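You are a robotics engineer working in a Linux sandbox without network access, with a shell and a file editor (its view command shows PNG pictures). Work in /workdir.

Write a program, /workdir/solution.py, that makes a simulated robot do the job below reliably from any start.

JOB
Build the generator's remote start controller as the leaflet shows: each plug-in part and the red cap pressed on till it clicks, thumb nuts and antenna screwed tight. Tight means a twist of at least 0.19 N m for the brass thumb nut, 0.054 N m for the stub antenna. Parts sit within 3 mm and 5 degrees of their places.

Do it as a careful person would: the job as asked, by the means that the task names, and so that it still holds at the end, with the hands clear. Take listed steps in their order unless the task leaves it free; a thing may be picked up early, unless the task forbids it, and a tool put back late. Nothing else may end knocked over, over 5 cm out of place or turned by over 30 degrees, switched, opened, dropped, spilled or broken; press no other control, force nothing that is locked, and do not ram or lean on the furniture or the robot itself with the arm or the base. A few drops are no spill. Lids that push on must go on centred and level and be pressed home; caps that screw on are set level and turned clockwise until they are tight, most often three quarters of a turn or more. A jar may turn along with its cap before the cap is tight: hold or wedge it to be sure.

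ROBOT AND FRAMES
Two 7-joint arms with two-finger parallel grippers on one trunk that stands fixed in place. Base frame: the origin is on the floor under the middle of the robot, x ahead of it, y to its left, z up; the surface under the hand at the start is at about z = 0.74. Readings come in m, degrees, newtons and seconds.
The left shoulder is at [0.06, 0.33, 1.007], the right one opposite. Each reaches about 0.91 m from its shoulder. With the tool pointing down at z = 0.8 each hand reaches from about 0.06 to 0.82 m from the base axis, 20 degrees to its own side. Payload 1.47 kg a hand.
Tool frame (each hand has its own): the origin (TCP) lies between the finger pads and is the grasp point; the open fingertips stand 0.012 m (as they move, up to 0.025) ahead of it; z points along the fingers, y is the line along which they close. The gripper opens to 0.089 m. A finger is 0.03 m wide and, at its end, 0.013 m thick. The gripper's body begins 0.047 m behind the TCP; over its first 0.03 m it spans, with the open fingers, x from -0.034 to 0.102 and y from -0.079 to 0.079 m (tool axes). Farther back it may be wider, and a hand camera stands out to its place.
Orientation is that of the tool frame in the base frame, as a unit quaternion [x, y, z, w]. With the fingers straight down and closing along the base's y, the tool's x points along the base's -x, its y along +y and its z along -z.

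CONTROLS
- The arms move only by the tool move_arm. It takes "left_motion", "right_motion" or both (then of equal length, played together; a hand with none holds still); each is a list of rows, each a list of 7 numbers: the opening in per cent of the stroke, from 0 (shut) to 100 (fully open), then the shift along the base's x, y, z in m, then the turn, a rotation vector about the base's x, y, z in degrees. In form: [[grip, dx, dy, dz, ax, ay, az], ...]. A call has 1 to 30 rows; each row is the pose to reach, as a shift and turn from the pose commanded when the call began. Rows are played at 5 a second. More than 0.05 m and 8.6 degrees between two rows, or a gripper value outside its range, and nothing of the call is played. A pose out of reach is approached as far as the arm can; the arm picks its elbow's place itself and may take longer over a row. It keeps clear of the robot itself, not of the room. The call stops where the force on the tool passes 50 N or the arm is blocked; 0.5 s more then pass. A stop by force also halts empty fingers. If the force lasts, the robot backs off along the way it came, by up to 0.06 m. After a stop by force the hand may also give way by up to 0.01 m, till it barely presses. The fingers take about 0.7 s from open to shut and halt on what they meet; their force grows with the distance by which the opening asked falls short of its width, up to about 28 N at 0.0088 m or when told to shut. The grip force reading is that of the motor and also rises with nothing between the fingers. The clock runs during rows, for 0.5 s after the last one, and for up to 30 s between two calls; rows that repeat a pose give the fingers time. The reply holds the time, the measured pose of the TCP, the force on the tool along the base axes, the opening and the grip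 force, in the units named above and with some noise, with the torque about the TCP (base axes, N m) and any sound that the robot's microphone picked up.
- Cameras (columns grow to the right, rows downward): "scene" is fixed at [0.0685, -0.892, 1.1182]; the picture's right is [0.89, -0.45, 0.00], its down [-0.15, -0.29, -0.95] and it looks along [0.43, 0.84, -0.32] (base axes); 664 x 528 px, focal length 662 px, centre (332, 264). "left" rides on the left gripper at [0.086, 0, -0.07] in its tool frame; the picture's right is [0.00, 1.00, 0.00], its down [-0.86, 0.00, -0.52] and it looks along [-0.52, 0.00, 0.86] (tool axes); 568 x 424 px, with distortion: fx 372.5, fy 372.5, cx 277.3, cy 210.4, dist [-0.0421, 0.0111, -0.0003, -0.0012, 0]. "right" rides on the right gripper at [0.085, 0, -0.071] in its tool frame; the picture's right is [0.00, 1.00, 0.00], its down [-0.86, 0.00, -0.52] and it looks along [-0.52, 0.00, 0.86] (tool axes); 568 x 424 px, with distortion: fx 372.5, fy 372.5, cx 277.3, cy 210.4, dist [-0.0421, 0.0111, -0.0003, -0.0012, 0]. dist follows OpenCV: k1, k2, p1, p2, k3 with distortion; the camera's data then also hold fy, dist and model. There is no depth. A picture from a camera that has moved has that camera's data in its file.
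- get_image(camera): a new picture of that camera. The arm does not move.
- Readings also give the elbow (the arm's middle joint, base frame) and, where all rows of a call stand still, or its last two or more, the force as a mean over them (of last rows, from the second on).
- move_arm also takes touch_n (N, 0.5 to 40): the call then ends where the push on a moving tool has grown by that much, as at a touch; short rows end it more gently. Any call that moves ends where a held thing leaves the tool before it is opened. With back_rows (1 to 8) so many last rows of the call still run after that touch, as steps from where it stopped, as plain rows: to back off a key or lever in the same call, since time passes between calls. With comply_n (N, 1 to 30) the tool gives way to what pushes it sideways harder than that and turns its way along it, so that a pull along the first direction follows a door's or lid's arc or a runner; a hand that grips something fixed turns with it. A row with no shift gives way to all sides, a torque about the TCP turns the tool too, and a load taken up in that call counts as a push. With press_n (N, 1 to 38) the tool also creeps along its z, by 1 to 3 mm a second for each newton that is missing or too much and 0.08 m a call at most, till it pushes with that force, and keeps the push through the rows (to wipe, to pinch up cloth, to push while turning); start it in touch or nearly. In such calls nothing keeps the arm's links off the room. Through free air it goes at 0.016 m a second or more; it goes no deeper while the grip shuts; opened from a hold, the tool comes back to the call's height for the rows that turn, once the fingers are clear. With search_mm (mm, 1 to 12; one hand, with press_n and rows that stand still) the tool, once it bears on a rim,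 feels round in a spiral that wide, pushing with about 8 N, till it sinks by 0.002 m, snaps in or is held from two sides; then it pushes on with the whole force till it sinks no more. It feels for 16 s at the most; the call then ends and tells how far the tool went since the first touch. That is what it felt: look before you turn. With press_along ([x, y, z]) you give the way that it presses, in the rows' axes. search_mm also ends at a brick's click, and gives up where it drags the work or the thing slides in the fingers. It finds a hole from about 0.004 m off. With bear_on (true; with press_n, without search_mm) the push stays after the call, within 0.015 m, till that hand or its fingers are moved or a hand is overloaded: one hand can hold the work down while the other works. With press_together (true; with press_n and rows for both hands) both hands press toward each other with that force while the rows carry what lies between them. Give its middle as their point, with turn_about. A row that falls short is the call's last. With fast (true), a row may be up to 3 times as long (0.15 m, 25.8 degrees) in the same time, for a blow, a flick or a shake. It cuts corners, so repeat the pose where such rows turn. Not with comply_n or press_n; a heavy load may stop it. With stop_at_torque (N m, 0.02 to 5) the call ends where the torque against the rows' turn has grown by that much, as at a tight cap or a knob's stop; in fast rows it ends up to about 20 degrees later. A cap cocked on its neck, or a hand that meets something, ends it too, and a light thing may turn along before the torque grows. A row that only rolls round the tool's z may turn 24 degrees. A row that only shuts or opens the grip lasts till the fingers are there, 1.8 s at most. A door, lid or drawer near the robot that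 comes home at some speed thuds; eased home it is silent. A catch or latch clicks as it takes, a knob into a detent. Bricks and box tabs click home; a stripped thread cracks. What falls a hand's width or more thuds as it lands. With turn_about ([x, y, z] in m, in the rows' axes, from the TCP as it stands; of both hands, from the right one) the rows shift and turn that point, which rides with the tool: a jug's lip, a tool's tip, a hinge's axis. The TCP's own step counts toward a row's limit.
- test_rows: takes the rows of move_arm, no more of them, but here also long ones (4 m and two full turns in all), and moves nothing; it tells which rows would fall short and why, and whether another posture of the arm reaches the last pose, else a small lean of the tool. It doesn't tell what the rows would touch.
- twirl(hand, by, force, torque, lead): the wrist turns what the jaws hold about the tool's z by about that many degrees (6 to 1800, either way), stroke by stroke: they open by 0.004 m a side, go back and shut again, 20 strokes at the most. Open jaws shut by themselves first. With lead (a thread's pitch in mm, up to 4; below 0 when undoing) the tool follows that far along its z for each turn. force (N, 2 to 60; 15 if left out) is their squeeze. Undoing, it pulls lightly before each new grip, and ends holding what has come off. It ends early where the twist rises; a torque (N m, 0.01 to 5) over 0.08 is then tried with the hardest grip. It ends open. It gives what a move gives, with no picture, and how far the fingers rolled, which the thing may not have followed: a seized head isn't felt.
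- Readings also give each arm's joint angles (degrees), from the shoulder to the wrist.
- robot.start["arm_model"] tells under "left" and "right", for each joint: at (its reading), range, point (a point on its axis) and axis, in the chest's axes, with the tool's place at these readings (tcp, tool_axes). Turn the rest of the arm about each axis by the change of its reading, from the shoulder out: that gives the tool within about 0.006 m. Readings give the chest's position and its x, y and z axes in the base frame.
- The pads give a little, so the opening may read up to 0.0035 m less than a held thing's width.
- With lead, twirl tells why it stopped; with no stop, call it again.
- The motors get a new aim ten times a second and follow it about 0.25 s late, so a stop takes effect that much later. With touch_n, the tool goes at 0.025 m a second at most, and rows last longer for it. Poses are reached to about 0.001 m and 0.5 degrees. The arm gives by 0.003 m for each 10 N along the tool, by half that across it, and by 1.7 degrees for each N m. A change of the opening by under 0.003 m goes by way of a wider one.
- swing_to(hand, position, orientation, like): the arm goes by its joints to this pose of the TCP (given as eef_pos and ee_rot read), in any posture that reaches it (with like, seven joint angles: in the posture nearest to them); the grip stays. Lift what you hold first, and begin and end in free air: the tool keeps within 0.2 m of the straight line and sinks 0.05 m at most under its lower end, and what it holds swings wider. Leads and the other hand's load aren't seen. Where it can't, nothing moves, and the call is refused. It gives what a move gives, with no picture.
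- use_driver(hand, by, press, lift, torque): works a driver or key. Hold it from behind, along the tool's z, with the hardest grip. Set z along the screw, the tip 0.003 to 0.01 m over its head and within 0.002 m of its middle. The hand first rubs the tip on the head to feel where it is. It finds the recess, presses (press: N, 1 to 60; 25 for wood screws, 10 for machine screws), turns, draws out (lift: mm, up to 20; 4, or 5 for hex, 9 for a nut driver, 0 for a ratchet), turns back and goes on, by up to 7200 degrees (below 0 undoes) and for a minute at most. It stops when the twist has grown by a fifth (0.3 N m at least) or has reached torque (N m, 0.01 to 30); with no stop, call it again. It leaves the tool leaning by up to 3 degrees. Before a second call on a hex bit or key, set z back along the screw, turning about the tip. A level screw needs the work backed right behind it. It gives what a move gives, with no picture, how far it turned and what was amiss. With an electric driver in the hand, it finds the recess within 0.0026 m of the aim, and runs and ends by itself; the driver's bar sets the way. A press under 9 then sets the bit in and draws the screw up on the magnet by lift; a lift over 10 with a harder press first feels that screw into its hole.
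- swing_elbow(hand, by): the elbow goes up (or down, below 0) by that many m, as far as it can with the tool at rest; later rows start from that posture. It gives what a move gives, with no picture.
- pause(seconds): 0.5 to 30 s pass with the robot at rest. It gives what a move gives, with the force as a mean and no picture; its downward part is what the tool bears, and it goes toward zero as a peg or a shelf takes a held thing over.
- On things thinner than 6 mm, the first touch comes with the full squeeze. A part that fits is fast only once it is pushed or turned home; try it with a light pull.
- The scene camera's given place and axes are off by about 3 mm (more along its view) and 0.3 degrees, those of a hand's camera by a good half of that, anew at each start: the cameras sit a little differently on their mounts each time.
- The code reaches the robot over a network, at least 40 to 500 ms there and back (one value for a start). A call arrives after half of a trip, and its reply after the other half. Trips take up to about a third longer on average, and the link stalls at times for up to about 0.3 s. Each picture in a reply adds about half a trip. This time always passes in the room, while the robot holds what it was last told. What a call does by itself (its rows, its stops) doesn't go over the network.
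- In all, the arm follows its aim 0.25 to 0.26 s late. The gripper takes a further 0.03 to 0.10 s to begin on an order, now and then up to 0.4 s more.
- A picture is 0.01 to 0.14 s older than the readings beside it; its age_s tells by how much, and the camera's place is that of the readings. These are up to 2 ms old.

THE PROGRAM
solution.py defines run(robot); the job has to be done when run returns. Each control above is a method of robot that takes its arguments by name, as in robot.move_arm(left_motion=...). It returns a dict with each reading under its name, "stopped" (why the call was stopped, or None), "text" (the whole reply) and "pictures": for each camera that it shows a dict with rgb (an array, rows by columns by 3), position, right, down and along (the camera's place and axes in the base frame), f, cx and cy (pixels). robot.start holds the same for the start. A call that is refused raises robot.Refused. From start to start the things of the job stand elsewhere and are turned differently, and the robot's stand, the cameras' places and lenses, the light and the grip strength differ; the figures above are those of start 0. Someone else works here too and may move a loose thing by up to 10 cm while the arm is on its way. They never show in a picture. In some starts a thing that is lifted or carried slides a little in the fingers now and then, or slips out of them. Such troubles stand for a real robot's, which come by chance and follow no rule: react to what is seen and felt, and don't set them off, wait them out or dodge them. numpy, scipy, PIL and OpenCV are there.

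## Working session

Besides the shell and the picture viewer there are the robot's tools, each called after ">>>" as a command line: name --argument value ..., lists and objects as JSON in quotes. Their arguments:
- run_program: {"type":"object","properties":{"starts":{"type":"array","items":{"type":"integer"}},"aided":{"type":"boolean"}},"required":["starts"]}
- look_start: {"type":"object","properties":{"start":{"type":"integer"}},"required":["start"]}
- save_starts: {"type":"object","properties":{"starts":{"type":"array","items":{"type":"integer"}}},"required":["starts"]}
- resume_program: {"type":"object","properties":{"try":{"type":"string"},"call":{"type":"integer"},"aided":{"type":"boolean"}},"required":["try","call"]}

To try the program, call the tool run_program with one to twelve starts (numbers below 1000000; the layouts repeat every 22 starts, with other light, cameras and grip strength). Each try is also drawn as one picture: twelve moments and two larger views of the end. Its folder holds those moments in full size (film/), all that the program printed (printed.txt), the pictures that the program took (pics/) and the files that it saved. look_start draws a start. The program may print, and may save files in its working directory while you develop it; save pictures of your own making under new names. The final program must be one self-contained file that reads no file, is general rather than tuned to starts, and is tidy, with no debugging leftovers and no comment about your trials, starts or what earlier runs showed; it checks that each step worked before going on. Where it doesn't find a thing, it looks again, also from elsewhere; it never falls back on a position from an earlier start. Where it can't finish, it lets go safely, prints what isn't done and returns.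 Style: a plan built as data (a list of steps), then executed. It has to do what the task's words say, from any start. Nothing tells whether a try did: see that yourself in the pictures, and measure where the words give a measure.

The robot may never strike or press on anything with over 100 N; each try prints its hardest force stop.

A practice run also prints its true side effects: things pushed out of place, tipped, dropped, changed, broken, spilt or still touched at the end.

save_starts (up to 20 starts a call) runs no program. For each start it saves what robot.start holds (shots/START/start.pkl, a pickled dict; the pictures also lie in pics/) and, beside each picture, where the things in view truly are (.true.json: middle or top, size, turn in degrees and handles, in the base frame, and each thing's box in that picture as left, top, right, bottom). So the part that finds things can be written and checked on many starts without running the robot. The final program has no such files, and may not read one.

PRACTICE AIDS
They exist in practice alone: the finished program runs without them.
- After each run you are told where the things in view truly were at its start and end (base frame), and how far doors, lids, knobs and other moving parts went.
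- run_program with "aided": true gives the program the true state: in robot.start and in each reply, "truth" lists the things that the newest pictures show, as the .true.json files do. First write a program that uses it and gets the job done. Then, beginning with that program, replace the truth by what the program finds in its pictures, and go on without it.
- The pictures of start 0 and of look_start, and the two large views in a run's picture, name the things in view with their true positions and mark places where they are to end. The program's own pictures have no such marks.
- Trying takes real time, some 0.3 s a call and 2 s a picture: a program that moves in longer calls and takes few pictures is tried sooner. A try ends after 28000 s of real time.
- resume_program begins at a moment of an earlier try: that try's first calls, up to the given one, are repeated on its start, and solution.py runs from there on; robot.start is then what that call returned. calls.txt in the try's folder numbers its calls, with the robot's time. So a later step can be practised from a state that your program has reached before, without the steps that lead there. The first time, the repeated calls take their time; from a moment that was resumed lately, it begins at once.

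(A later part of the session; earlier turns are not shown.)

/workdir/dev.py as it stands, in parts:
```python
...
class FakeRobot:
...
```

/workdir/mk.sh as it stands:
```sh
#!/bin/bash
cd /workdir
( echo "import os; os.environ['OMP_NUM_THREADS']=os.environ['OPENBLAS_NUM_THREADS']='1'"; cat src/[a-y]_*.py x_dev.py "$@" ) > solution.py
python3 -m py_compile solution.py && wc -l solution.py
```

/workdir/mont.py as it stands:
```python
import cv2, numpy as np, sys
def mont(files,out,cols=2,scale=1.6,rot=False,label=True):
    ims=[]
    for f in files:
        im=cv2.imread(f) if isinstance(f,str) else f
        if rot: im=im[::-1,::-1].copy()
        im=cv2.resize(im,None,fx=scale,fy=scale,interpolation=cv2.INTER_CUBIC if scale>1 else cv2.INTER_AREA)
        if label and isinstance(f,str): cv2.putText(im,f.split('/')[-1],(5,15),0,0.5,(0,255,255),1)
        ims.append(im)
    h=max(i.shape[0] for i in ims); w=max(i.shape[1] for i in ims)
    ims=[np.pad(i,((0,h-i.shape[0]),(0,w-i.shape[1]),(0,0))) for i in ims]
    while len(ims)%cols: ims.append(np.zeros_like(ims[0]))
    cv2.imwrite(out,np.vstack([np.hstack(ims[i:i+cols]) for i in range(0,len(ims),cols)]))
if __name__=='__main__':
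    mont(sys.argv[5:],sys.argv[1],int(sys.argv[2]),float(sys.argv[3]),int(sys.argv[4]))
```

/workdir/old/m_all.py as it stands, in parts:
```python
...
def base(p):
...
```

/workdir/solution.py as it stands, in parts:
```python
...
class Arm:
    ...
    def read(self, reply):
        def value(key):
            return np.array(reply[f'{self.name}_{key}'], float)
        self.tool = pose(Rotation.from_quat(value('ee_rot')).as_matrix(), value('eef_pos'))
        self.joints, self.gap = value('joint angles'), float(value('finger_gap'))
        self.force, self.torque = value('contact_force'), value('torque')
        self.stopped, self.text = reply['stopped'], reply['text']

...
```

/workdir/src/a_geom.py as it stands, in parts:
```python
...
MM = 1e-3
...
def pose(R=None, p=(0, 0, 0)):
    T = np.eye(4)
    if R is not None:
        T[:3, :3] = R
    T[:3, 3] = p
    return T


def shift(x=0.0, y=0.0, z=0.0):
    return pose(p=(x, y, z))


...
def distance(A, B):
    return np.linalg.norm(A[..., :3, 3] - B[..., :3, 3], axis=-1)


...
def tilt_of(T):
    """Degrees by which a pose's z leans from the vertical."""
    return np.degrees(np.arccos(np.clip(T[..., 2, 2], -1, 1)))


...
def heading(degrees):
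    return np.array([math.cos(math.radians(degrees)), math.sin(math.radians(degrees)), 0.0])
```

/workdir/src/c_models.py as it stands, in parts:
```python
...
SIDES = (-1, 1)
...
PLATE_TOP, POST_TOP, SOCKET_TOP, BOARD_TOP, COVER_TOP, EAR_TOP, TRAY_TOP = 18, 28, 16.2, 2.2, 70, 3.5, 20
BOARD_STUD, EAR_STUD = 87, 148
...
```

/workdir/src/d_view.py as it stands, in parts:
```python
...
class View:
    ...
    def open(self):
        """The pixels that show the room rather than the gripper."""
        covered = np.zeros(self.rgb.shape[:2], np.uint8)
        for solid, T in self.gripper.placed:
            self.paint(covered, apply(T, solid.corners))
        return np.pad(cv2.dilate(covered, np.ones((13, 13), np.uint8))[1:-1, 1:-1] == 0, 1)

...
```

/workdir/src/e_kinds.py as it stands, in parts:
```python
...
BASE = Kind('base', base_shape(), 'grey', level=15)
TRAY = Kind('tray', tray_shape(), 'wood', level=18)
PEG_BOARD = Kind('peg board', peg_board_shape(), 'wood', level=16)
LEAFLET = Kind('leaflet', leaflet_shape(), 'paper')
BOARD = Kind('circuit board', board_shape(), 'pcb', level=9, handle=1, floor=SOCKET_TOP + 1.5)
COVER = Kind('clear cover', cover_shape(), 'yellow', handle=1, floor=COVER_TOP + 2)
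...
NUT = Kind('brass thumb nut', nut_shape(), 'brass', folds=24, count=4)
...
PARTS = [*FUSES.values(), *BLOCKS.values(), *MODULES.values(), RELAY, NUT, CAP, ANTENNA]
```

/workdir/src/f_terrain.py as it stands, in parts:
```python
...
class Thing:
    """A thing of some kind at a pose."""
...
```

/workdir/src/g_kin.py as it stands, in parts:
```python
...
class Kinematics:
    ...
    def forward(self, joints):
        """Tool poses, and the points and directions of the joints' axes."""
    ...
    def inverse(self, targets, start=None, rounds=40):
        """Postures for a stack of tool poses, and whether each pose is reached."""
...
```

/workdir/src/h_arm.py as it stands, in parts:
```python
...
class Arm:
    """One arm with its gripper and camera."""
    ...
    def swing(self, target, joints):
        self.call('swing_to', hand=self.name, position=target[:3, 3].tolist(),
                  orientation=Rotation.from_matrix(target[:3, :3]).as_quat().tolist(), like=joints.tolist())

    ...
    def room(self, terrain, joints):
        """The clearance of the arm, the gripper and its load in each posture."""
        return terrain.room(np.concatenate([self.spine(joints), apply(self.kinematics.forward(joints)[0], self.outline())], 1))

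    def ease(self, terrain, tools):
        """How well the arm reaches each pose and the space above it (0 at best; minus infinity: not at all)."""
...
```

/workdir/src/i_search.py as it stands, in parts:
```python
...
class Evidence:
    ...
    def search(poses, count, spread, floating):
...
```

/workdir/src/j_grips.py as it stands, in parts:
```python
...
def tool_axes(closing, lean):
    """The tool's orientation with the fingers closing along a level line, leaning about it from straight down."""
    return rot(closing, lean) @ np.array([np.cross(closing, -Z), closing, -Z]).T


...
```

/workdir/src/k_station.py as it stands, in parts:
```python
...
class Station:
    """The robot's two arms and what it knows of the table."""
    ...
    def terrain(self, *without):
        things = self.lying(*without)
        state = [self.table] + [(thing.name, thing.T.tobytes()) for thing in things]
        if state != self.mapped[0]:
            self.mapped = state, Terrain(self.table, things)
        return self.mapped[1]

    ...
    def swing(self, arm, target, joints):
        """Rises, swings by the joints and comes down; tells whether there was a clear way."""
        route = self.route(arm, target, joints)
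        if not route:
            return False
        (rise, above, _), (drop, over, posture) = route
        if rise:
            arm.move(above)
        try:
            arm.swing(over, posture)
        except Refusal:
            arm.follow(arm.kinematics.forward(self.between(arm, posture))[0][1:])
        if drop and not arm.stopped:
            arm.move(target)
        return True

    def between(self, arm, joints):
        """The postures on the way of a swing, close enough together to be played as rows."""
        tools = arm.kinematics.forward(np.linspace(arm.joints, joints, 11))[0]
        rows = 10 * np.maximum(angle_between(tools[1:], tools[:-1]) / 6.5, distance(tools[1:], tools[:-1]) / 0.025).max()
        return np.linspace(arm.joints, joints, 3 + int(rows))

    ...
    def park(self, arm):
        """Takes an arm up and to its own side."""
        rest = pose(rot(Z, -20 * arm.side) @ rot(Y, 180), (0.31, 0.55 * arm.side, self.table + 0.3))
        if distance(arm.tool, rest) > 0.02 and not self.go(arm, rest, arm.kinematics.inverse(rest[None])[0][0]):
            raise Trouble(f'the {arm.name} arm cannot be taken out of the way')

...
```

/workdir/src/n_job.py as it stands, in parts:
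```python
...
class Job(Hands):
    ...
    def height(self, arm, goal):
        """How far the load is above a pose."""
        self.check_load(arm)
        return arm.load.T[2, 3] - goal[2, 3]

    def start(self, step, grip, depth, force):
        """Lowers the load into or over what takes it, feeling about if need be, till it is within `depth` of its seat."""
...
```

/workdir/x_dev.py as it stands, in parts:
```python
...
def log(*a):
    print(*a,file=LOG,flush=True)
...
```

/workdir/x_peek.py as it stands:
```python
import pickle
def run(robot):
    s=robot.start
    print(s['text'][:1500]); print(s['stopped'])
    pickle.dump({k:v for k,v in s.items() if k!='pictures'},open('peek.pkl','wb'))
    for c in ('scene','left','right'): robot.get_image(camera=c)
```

```bash
cd /workdir; cat > x_swing.py <<'EOF'
def run(robot):
    S=Station(robot); rng=np.random.default_rng(1); S.park(S.right); S.park(S.left); arm=S.left; K=arm.kinematics; n=0
    rest,q0=arm.tool,arm.joints
    while n<28:
        p=(rng.uniform(0.3,0.6),rng.uniform(-0.25,0.1),0.96); T=pose(tool_axes(heading(rng.uniform(0,360)),rng.uniform(-60,60)),p)
        low=shift(z=-0.04)@T
        if not np.isfinite(arm.ease(S.terrain(),low[None])[0]): continue
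        q=K.inverse(T[None],K.inverse(low[None])[0],rounds=15)[0][0]; n+=1; qa=arm.joints
        try: arm.swing(T,q)
        except Refusal as e: log('refused',q.round()); continue
        A,B=(K.forward(np.linspace(qa,x,21))[0] for x in (q,arm.joints))
        log('like',q.round(),'diff',(arm.joints-q).round(1),'travel',np.abs(q-qa)[:6].max().round(),'dev',(distance(A,B).max()*1e3).round(1),'dz',((B-A)[:,2,3].min()*1e3).round(1),arm.stopped, re.search(r'time_s: (\S+)',arm.text)[1])
        arm.swing(rest,q0); log('   back',np.abs(arm.joints-q0).max().round(1),re.search(r'time_s: (\S+)',arm.text)[1])
EOF
./mk.sh x_swing.py
```

```text
2799 solution.py
```

>>> run_program --starts '[187]' --aided true

```text
start 187: the program ran to its end; ended at 235 s after 58 calls; force stops 0; side effects: none; picture: runs/035_start187/film.png
truly, at the start (base frame, m): circuit board middle [0.49, 0.305, 0.755], turned -83.0 degrees; clear cover middle [0.764, -0.003, 0.785], turned -93.0 degrees; cube relay middle [0.636, -0.247, 0.773], turned -180.0 degrees; cube relay middle [0.756, -0.244, 0.76], turned 70.0 degrees; cube relay middle [0.737, -0.304, 0.76], turned -46.0 degrees; cube relay middle [0.48, -0.128, 0.772], turned -102.0 degrees; yellow blade fuse middle [0.424, -0.205, 0.744], turned 108.0 degrees; green blade fuse middle [0.563, -0.186, 0.749], turned 91.0 degrees; red blade fuse middle [0.771, -0.423, 0.744], turned -176.0 degrees; blue blade fuse middle [0.457, -0.468, 0.744], turned -89.0 degrees; green terminal block middle [0.432, -0.485, 0.753], turned -128.0 degrees; orange terminal block middle [0.577, -0.149, 0.765], turned 23.0 degrees; blue wireless module middle [0.429, -0.046, 0.755], turned 2.0 degrees; red timer module middle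 [0.597, -0.45, 0.754], turned 95.0 degrees; stub antenna middle [0.723, 0.383, 0.8], turned -77.0 degrees; red mushroom cap middle [0.767, 0.24, 0.77], turned -115.0 degrees
truly, at the end (base frame, m): circuit board middle [0.49, 0.305, 0.755], turned -83.0 degrees; clear cover middle [0.764, -0.003, 0.785], turned -93.0 degrees; cube relay middle [0.636, -0.247, 0.773], turned -180.0 degrees; cube relay middle [0.756, -0.244, 0.76], turned 70.0 degrees; cube relay middle [0.737, -0.304, 0.76], turned -46.0 degrees; cube relay middle [0.48, -0.128, 0.772], turned -102.0 degrees; yellow blade fuse middle [0.424, -0.205, 0.744], turned 108.0 degrees; green blade fuse middle [0.563, -0.186, 0.749], turned 91.0 degrees; red blade fuse middle [0.771, -0.423, 0.744], turned -176.0 degrees; blue blade fuse middle [0.457, -0.468, 0.744], turned -89.0 degrees; green terminal block middle [0.432, -0.485, 0.753], turned -128.0 degrees; orange terminal block middle [0.577, -0.149, 0.765], turned 23.0 degrees; blue wireless module middle [0.429, -0.046, 0.755], turned 2.0 degrees; red timer module middle [0.597, -0.45, 0.754], turned 95.0 degrees; stub antenna middle [0.723, 0.383, 0.8], turned -77.0 degrees; red mushroom cap middle [0.767, 0.24, 0.77], turned -115.0 degrees
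```

```bash
cd /workdir; cp keep/batch2.py solution.py; cat runs/035_start187/log.txt | sed -E 's/ +/ /g' | paste - - | cut -c1-200
```

```text
like [18. 20. 35. 97. -1. 69. 80.] diff [-0.5 0.4 0.8 -0.3 -0.4 0.2 0.3] travel 102.0 dev 1.1 dz -0.6 None 14.8	 back 2.9 17.8
like [ 8. -5. 35. 123. -2. 58. -116.] diff [-1.7 -0.3 1.7 0.3 0.3 -0.3 -0.1] travel 89.0 dev 1.3 dz -1.3 None 23.2	 back 3.3 28.4
like [ 7. 30. 35. 101. 59. 38. -106.] diff [-1.4 0.4 1.8 0.2 -1.2 -0.8 0.7] travel 87.0 dev 2.7 dz -2.7 None 33.6	 back 3.6 38.6
like [ 23. 17. 35. 104. -27. 106. -20.] diff [-0.8 0.5 1.1 -0.3 -0.4 0.3 0. ] travel 103.0 dev 1.2 dz -0.4 None 42.1	 back 3.1 45.4
like [ 5. -5. 35. 136. 100. 9. -104.] diff [-5.9 -0.4 5.8 0.1 -0. 0.3 0.6] travel 85.0 dev 5.8 dz -5.7 None 50.5	 back 2.3 55.5
like [ 16. 39. 35. 69. -25. 107. -8.] diff [-0.2 0.3 0.5 -0.3 -0.4 0.2 0.1] travel 97.0 dev 1.0 dz -0.0 None 58.8	 back 2.6 61.9
like [ 3. 24. 35. 101. 16. 42. -63.] diff [-0.6 0.3 0.7 -0.2 -0.8 0.1 0.7] travel 84.0 dev 1.1 dz -0.8 None 66.2	 back 2.9 70.3
like [ 22. -33. 30. 159. 1. 19. 27.] diff [-1.2 -0.2 1.3 -0.2 1.8 0.3 -1.4] travel 103.0 dev 2.2 dz -0.3 None 73.4	 back 2.4 76.4
like [ 13. -32. 30. 160. -66. 4. -90.] diff [ 1.8 0.4 -1.5 -0.2 -1.8 1.1 1.4] travel 95.0 dev 1.2 dz -0.4 None 81.3	 back 2.8 86.0
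like [ -1. 24. 35. 92. -11. 70. 82.] diff [-0.4 0.2 0.5 -0.1 -0.4 0.2 0.3] travel 80.0 dev 0.6 dz -0.5 None 89.4	 back 2.8 92.7
like [ 10. 2. 35. 126. -60. 55. 111.] diff [-9.6 0.5 9.8 -0.2 -0.3 0.6 -0. ] travel 91.0 dev 4.7 dz -4.5 None 95.9	 back 2.5 98.4
like [ 5. -3. 35. 124. 32. 64. -109.] diff [-7.6 0. 7.5 -0.4 0.3 0.4 0.1] travel 86.0 dev 4.8 dz -4.6 None 104.0	 back 2.8 109.1
like [ 25. 33. 35. 79. -35. 78. 108.] diff [ 1.4 -0.4 -2.1 -0.1 1.1 -0.1 -0.4] travel 106.0 dev 1.7 dz -0.6 None 113.0	 back 3.5 116.8
like [ 27. 40. 36. 82. -83. 59. -82.] diff [ 0.6 -0.2 -1.1 -0.2 0.7 -0.5 -0.3] travel 107.0 dev 1.4 dz -0.1 None 121.6	 back 3.2 126.1
like [ 12. 37. 35. 78. 1. 111. 31.] diff [-0.4 0.4 0.8 -0.3 -0.4 0.2 0.2] travel 93.0 dev 0.7 dz -0.2 None 129.2	 back 2.6 132.0
like [ 22. 25. 35. 89. -12. 75. 28.] diff [ 0.3 -0.1 -0.3 0.1 -0. -0.2 -0.2] travel 103.0 dev 0.5 dz 0.0 None 135.3	 back 2.3 138.3
like [ 3. 23. 35. 92. -5. 84. 30.] diff [-1.5 0.7 2. -0.4 -0.9 0.3 0.5] travel 84.0 dev 1.3 dz -1.2 None 141.1	 back 2.6 143.7
like [ 24. 26. 35. 89. -6. 71. -99.] diff [-0.5 0.3 0.8 -0.2 -0.6 0.2 0.1] travel 105.0 dev 0.6 dz -0.6 None 148.8	 back 2.5 153.7
like [ 5. 19. 36. 104. -49. 50. 82.] diff [-0.4 0.2 0.5 -0.1 -0.3 0.1 0.1] travel 86.0 dev 1.0 dz -1.0 None 156.5	 back 3.3 159.1
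like [ -2. 6. 35. 113. -4. 63. 13.] diff [ 0.1 -0. -0.1 -0. -0.1 0. -0. ] travel 78.0 dev 0.7 dz 0.0 None 162.7	 back 2.7 166.2
like [ -0. 28. 35. 88. 9. 90. -131.] diff [-1. 0.7 1.6 -0.3 -0.9 0.1 0.5] travel 81.0 dev 1.4 dz -1.4 None 171.9	 back 2.4 177.4
like [ 26. 38. 35. 75. -13. 66. 136.] diff [ 0.5 0. -0.7 -0.4 0.6 0.2 -0.2] travel 107.0 dev 1.7 dz 0.0 None 181.4	 back 2.1 184.7
like [ 24. 46. 35. 63. 6. 105. -130.] diff [-0.7 0.2 1.2 0.3 -0.6 -0.1 0.2] travel 106.0 dev 1.9 dz -1.6 None 190.3	 back 3.1 195.8
like [ -2. -25. 34. 146. 33. 36. -37.] diff [ 0.8 0.4 -0.9 -0.1 -1.1 0. 0.6] travel 78.0 dev 1.3 dz -0.3 None 199.7	 back 2.5 203.3
like [ 7. 36. 35. 89. 37. 67. -107.] diff [-1.3 0.3 1.6 0.4 -0.7 -0.6 0.1] travel 88.0 dev 2.7 dz -2.6 None 208.4	 back 3.6 213.5
like [ -4. -7. 35. 123. 13. 77. 29.] diff [-2.8 -0.3 2.7 0.1 0.2 -0.1 -0.5] travel 76.0 dev 1.5 dz -1.5 None 216.1	 back 2.4 219.4
like [ 22. 35. 35. 75. -20. 75. -76.] diff [ 0. -0.2 -0.3 0.3 0.3 -0.5 -0.1] travel 103.0 dev 0.9 dz -0.2 None 224.1	 back 2.0 228.5
like [ 17. -11. 35. 133. 38. 44. 107.] diff [-2. -0. 1.9 -0.3 0.2 0.2 -0. ] travel 99.0 dev 1.1 dz -0.8 None 231.7	 back 2.4 234.5
```

```bash
cd /workdir; cat > t1.py <<'EOF'
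from dev import *
r=FakeRobot(); r.start=pickle.load(open('shots/11/start.pkl','rb')); a=Arm(r,'left'); K=a.kinematics
q0=np.array([-84.5,-35.6,32.7,131.0,18.8,80.7,99.8]); qs=np.array([-13.7, 24.1, 37.1, 129.7, -8.5, 12.4, 21.3])
for s in np.arange(0.6,0.8,0.02):
    q=q0+(qs-q0)/s; T=K.forward(q[None])[0][0]; print(round(s,2),q.round(),T[:3,3],round(180-tilt_of(T)),T[:3,1])
S=Station(r); CAL=pickle.load(open('cal.pkl','rb'))
BY={k.name:k for k in [BASE,TRAY,PEG_BOARD,LEAFLET,BOARD,COVER,*PARTS]}
S.things=[Thing(BY[n],T) for n,T in CAL[11]['things']]; base=S.things[0]; print(base.name,base.T)
b=[t for t in S.things if t.kind is BOARD][0]; b.T=base.T@shift(z=POST_TOP*MM)
for s in SIDES: S.things.append(Thing(NUT,base.T@shift(s*BOARD_STUD*MM,0,(POST_TOP+BOARD_TOP)*MM)))
a=S.left; a.gap=0.0388
qq=q0+(qs-q0)*np.linspace(0.85,1.2,15)[:,None]; T=K.forward(qq)[0]
for t,rm in zip(T,a.room(S.terrain(),qq)): print(t[:3,3],round(rm*1e3,1))
print(NUT.shape.high,S.terrain().height(np.array([[0.545,0.087,0],[0.545,0.06,0],[0.545,0.0,0]])))
EOF
python3 t1.py; grep -n 'def gripper_outline' -A14 src/*.py | cut -d- -f2- | cut -c1-200; grep -n 'def palm_outline' -A14 src/*.py | cut -d- -f2- | cut -c1-200
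```

```text
0.6 [ 34.  64.  40. 129. -27. -33. -31.] [ 0.086 -0.238  0.717] 54 [-0.939  0.299  0.17 ]
0.62 [ 30.  61.  40. 129. -25. -29. -27.] [ 0.134 -0.234  0.719] 52 [-0.96   0.194  0.202]
0.64 [ 26.  58.  40. 129. -24. -26. -23.] [ 0.179 -0.227  0.722] 49 [-0.969  0.087  0.23 ]
0.66 [ 23.  55.  39. 129. -23. -23. -19.] [ 0.221 -0.216  0.725] 46 [-0.967 -0.019  0.252]
0.68 [ 20.  52.  39. 129. -21. -20. -16.] [ 0.259 -0.202  0.729] 44 [-0.955 -0.122  0.27 ]
0.7 [ 17.  50.  39. 129. -20. -17. -12.] [ 0.294 -0.187  0.733] 42 [-0.933 -0.22   0.284]
0.72 [ 14.  47.  39. 129. -19. -14.  -9.] [ 0.326 -0.17   0.738] 40 [-0.903 -0.314  0.295]
0.74 [ 11.  45.  39. 129. -18. -12.  -6.] [ 0.355 -0.152  0.743] 38 [-0.865 -0.401  0.303]
0.76 [  9.  43.  38. 129. -17.  -9.  -3.] [ 0.382 -0.133  0.747] 36 [-0.821 -0.481  0.308]
0.78 [  6.  41.  38. 129. -16.  -7.  -1.] [ 0.405 -0.114  0.752] 34 [-0.771 -0.555  0.311]
0.8 [  4.  39.  38. 129. -15.  -5.   2.] [ 0.427 -0.094  0.758] 33 [-0.718 -0.622  0.313]
base [[ 0.003  1.    -0.     0.545]
 [-1.     0.003 -0.    -0.   ]
 [-0.     0.     1.     0.74 ]
 [ 0.     0.     0.     1.   ]]
[0.569 0.205 0.843] 22.0
[0.567 0.186 0.836] 22.0
[0.564 0.166 0.83 ] 22.0
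[0.561 0.146 0.824] 16.3
[0.556 0.127 0.818] 10.0
[0.55  0.107 0.812] 7.1
[0.544 0.087 0.807] -5.0
[0.536 0.068 0.801] -16.2
[0.528 0.048 0.796] -18.0
[0.518 0.029 0.79 ] -23.4
[0.508 0.01  0.785] -19.7
[ 0.497 -0.009  0.78 ] -38.8
[ 0.484 -0.027  0.775] -43.8
[ 0.471 -0.044  0.771] -44.9
[ 0.457 -0.061  0.766] -41.9
[0.012 0.012 0.014] [0.785 0.784 0.798]
src/c_models.py:153:def gripper_outline(gap_mm):
154-    return np.vstack([fingers_shape(gap_mm).outside[::4], palm_shape(10 * math.ceil(gap_mm / 10)).outside[::2]])
src/c_models.py:145:def palm_outline(gap_mm):
146-    """Points on the front of the gripper's body, about 10 mm apart."""
147-    points = palm_shape(10 * math.ceil(gap_mm / 10)).outside
148-    points = points[points[:, 2] > -0.13]
149-    return points[np.unique(np.round(points / (14 * MM)), axis=0, return_index=True)[1]]
150-
151-
152-@functools.cache
153-def gripper_outline(gap_mm):
154-    return np.vstack([fingers_shape(gap_mm).outside[::4], palm_shape(10 * math.ceil(gap_mm / 10)).outside[::2]])
```

```bash
cd /workdir; python3 - <<'EOF'
p='src/k_station.py'; s=open(p).read()
old='''        try:
            arm.swing(over, posture)
        except Refusal:
'''
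new='''        try:
            for halt in self.halts(arm, over, posture):
                arm.swing(*halt)
                if arm.stopped:
                    break
        except Refusal:
'''
assert old in s; s=s.replace(old,new)
old='''    def between(self, arm, joints):'''
new='''    def halts(self, arm, target, joints):
        """Poses and postures that part a swing into legs which bend too little for the robot to seek another way."""
        postures = np.linspace(arm.joints, joints, 49)
        tools = arm.kinematics.forward(postures)[0]
        for length in (48, 24, 16, 12):
            legs = np.array([tools[k:k + length + 1, :3, 3] for k in range(0, 48, length)])
            bends = np.linalg.norm(legs - np.linspace(legs[:, 0], legs[:, -1], length + 1, axis=1), axis=2)
            sags = legs[:, [0, -1], 2].min(1) - legs[..., 2].min(1)
            if bends.max() < 0.15 and sags.max() < 0.03:
                break
        return [*zip(tools[length:-1:length], postures[length:-1:length]), (target, joints)]

    def between(self, arm, joints):'''
assert old in s; s=s.replace(old,new)
open(p,'w').write(s)
EOF
cp x_peek.py solution.py
```

```text
(no output)
```

>>> resume_program --try "033_start193" --call 246 --aided true

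```text
start 193: the program ran to its end; ended at 775 s after 3 calls; force stops 0; side effects: none; picture: runs/036_start193/film.png
truly, at the start (base frame, m): circuit board middle [0.312, 0.278, 0.755], turned -170.0 degrees; clear cover middle [0.565, 0.0, 0.785], turned -90.0 degrees; cube relay middle [0.31, -0.502, 0.76], turned 14.0 degrees; cube relay middle [0.342, -0.203, 0.76], turned -89.0 degrees; cube relay middle [0.587, -0.187, 0.76], turned 99.0 degrees; cube relay middle [0.242, -0.481, 0.76], turned 105.0 degrees; yellow blade fuse middle [0.225, -0.318, 0.744], turned 83.0 degrees; green blade fuse middle [0.416, -0.484, 0.744], turned -116.0 degrees; red blade fuse middle [0.573, -0.413, 0.744], turned 115.0 degrees; blue blade fuse middle [0.518, -0.286, 0.744], turned 39.0 degrees; green terminal block middle [0.504, -0.44, 0.753], turned 76.0 degrees; orange terminal block middle [0.224, -0.206, 0.753], turned 18.0 degrees; blue wireless module middle [0.584, -0.278, 0.75], turned 61.0 degrees; red timer module middle [0.273, -0.161, 0.762], turned 111.0 degrees; stub antenna middle [0.532, 0.369, 0.8], turned -89.0 degrees; red mushroom cap middle [0.498, 0.154, 0.752], turned 117.0 degrees
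truly, at the end (base frame, m): circuit board middle [0.346, -0.001, 0.783], turned -90.0 degrees; clear cover middle [0.565, 0.0, 0.785], turned -90.0 degrees; cube relay middle [0.31, -0.502, 0.76], turned 14.0 degrees; cube relay middle [0.342, -0.203, 0.76], turned -89.0 degrees; cube relay middle [0.587, -0.187, 0.76], turned 99.0 degrees; cube relay middle [0.242, -0.481, 0.76], turned 105.0 degrees; yellow blade fuse middle [0.225, -0.318, 0.744], turned 83.0 degrees; green blade fuse middle [0.416, -0.484, 0.744], turned -116.0 degrees; red blade fuse middle [0.573, -0.413, 0.744], turned 115.0 degrees; blue blade fuse middle [0.518, -0.286, 0.744], turned 39.0 degrees; green terminal block middle [0.504, -0.44, 0.753], turned 76.0 degrees; orange terminal block middle [0.224, -0.206, 0.753], turned 18.0 degrees; blue wireless module middle [0.584, -0.278, 0.75], turned 61.0 degrees; red timer module middle [0.273, -0.161, 0.762], turned 111.0 degrees; stub antenna middle [0.532, 0.369, 0.8], turned -89.0 degrees; red mushroom cap middle [0.498, 0.154, 0.752], turned 117.0 degrees
time_s: 773.5
left_eef_pos: [0.3426, 0.0929, 0.7971]
left_ee_rot: [0.552, 0.834, 0.004, -0.003]
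left_contact_force: [-0.6, -0.5, -0.3]
left_mean force: [-0.15, 0.04, -0.06]
left_torque: [0.01, 0.02, -0.02]
left_finger_gap: 0.0377
left_grasp_force: 0.1
left_joint angles: [21.0, 0.2, 19.1, 149.2, -0.9, 31.0, 153.8]
left_elbow: [0.1009, 0.2952, 1.3007]
right_eef_pos: [0.3099, -0.5497, 1.0396]
right_ee_rot: [-0.175, 0.985, -0.002, 0.001]
right_contact_force: [0.0, 0.2, 0.1]
right_mean force: [0.08, 0.02, 0.09]
right_torque: [0.0, 0.0, 0.03]
right_finger_gap: 0.0889
right_grasp_force: 0.0
right_joint angles: [-83.2, -35.4, 31.9, 131.3, 18.1, 80.0, 100.4]
right_elbow: [0.0712, -0.1928, 1.2726]
chest position: [-0.0, 0.0, 1.007]
chest axes: [[1.0, 0.0, 0.0], [0.0, 1.0, 0.0], [0.0, 0.0, 1.0]]
fingers rolled: 2.0
strokes: 2
stopped: the twist at the wrist rose to the torque asked for
the twist at the wrist rose to the torque asked for
```

```bash
cd /workdir; cp keep/batch2.py solution.py; cat runs/030_*/log.txt | grep ' twirl' | python3 -c "
import sys,re,collections
c=collections.Counter()
for l in sys.stdin:
    m=re.search(r\"'by': (\d+), 'torque': ([\d.]+).*? g ([\d.]+).*rolled: ([-\d.]+) strokes: (\d+)(.*)\",l)
    if not m: print('?',l[:250]); continue
    by,tq,g,ro,st,rest=m.groups()
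    if int(by)<100: c[(by,tq,st,round(float(g)/2)*2,'rose' in rest)]+=1
for k,v in sorted(c.items()): print(k,v)
"; grep -n ' twirl' runs/030_start184/log.txt | sed -n 1,12p | cut -c1-290
```

```text
('18', '0.2', '1', 38, False) 3
('18', '0.2', '2', 38, True) 1
('18', '0.27', '2', 38, False) 2
('20', '0.2', '1', 12, False) 10
('20', '0.2', '1', 38, False) 1
('23', '0.2', '1', 38, False) 20
('23', '0.2', '1', 40, False) 2
('23', '0.2', '2', 38, False) 4
('23', '0.2', '2', 38, True) 21
('23', '0.27', '1', 38, False) 9
('23', '0.27', '2', 36, False) 1
('23', '0.27', '2', 38, False) 4
('23', '0.27', '2', 38, True) 10
('36', '0.085', '1', 14, False) 2
('36', '0.085', '2', 14, True) 14
('36', '0.085', '2', 16, True) 2
('36', '0.2', '1', 38, False) 1
('36', '0.2', '2', 38, True) 1
('36', '0.27', '1', 38, False) 12
('36', '0.27', '2', 38, False) 4
('36', '0.27', '2', 38, True) 29
('36', '0.27', '2', 40, True) 1
('38', '0.2', '1', 38, False) 1
('38', '0.2', '2', 38, True) 3
('40', '0.2', '1', 38, False) 2
('40', '0.2', '2', 38, False) 1
('40', '0.2', '2', 38, True) 3
('42', '0.2', '1', 38, False) 29
('42', '0.2', '2', 38, False) 1
('42', '0.2', '2', 38, True) 39
('42', '0.2', '2', 40, True) 1
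317:255 twirl l 646.9 {'by': 20, 'torque': 0.2, 'force': 24} p [495.5, 38.3, 800.7] F [0.2, -0.4, 0.8] T [-0.05, 0.01, 0.03] g 37.5 0.1 fingers rolled: 20.0 strokes: 1
369:306 twirl l 944.4 {'by': 20, 'torque': 0.2, 'force': 24} p [495.1, 37.9, 799.7] F [-0.7, -0.2, 0.2] T [0.02, 0.0, 0.0] g 12.5 0.0 fingers rolled: 20.0 strokes: 1
375:311 twirl l 964.6 {'by': 20, 'torque': 0.2, 'force': 24} p [495.2, 37.9, 799.7] F [-0.2, 0.5, 0.1] T [0.03, 0.0, -0.04] g 12.5 0.1 fingers rolled: 20.0 strokes: 1
381:316 twirl l 984.9 {'by': 20, 'torque': 0.2, 'force': 24} p [495.3, 38.2, 800.5] F [-0.2, -0.6, -0.5] T [0.03, -0.01, 0.0] g 12.3 0.0 fingers rolled: 20.0 strokes: 1
387:321 twirl l 1005.4 {'by': 20, 'torque': 0.2, 'force': 24} p [495.2, 38.0, 800.0] F [0.0, -0.7, 0.0] T [0.01, -0.01, 0.0] g 12.6 0.1 fingers rolled: 20.0 strokes: 1
393:326 twirl l 1025.2 {'by': 20, 'torque': 0.2, 'force': 24} p [495.2, 38.0, 800.3] F [0.1, -0.4, 0.6] T [0.0, -0.02, -0.01] g 12.1 0.1 fingers rolled: 20.0 strokes: 1
399:331 twirl l 1045.4 {'by': 20, 'torque': 0.2, 'force': 24} p [495.3, 38.0, 800.1] F [0.8, 0.4, -0.5] T [0.02, 0.03, -0.03] g 12.5 0.1 fingers rolled: 20.0 strokes: 1
405:336 twirl l 1065.4 {'by': 20, 'torque': 0.2, 'force': 24} p [494.2, 38.5, 800.8] F [0.0, 0.0, -0.3] T [-0.01, 0.0, 0.0] g 12.7 0.0 fingers rolled: 20.0 strokes: 1
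411:341 twirl l 1085.5 {'by': 20, 'torque': 0.2, 'force': 24} p [495.7, 39.1, 799.8] F [0.2, -0.2, -0.7] T [0.01, -0.02, -0.02] g 12.8 0.0 fingers rolled: 20.0 strokes: 1
417:346 twirl l 1105.2 {'by': 20, 'torque': 0.2, 'force': 24} p [494.8, 39.3, 800.4] F [-1.1, -0.2, -0.1] T [-0.01, -0.03, 0.01] g 12.3 0.1 fingers rolled: 20.0 strokes: 1
423:351 twirl l 1125.0 {'by': 20, 'torque': 0.2, 'force': 24} p [495.2, 37.8, 799.5] F [0.0, -0.5, -0.2] T [0.0, -0.03, 0.0] g 12.3 0.1 fingers rolled: 20.0 strokes: 1
546:459 twirl r 1381.5 {'by': 23, 'torque': 0.2, 'force': 24} p [495.1, 37.4, 800.4] F [0.1, -1.2, -0.4] T [-0.01, -0.02, 0.05] g 38.0 0.0 fingers rolled: 23.0 strokes: 1
```

```bash
cd /workdir; cat > t1.py <<'EOF'
from dev import *
r=FakeRobot(); r.start=pickle.load(open('shots/11/start.pkl','rb')); S=Station(r); a=S.left; K=a.kinematics
a.joints=np.array([-84.5,-35.6,32.7,131.0,18.8,80.7,99.8])
for q in ([19,38,37.6,124,11.6,-13.6,-42],[-40,10,35,110,0,60,0],[16,39,35,69,-25,107,-8],a.joints):
    q=np.array(q,float); T=K.forward(q[None])[0][0]; print([(h[:3,3].round(2).tolist(),j[0].round()) for h,j in S.halts(a,T,q)])
EOF
python3 t1.py; cat x_all.py; ./mk.sh x_all.py
```

```text
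[([0.58, 0.29, 0.94], np.float64(-33.0)), ([0.41, -0.18, 0.8], np.float64(19.0))]
[([0.57, 0.37, 0.95], np.float64(-40.0))]
[([0.49, 0.04, 0.96], np.float64(16.0))]
[([0.31, 0.55, 1.04], np.float64(-84.0))]
@guarded
def run(robot):
    spy=Spy(robot); spy.first=robot.start; S=Dev(spy); S.TRIES=8; bad=[]
    S.survey(); log('SURVEYED',spy.last['time_s'],'cpu',round(time.process_time()),'missing',[k.name for k in S.missing()]); save(S,spy,'s-1')
    for t in S.things: log('THING',t.name,(t.centre*1e3).round().tolist(),round(float(tilt_of(t.T))))
    for k,step in enumerate(PLAN):
        log('=== STEP',k,step.kind.name,'cpu',round(time.process_time()),'wall',round(time.time()-T0))
        try: S.carry_out(step); save(S,spy,f's{k}')
        except Exception as e:
            log('GAVE UP',e,traceback.format_exc()[-500:]); bad.append(k); break
    print('ALL DONE' if not bad else f'GAVE UP {bad}')
    S.finish(); log('END cpu',round(time.process_time()),'wall',round(time.time()-T0))
2813 solution.py
```

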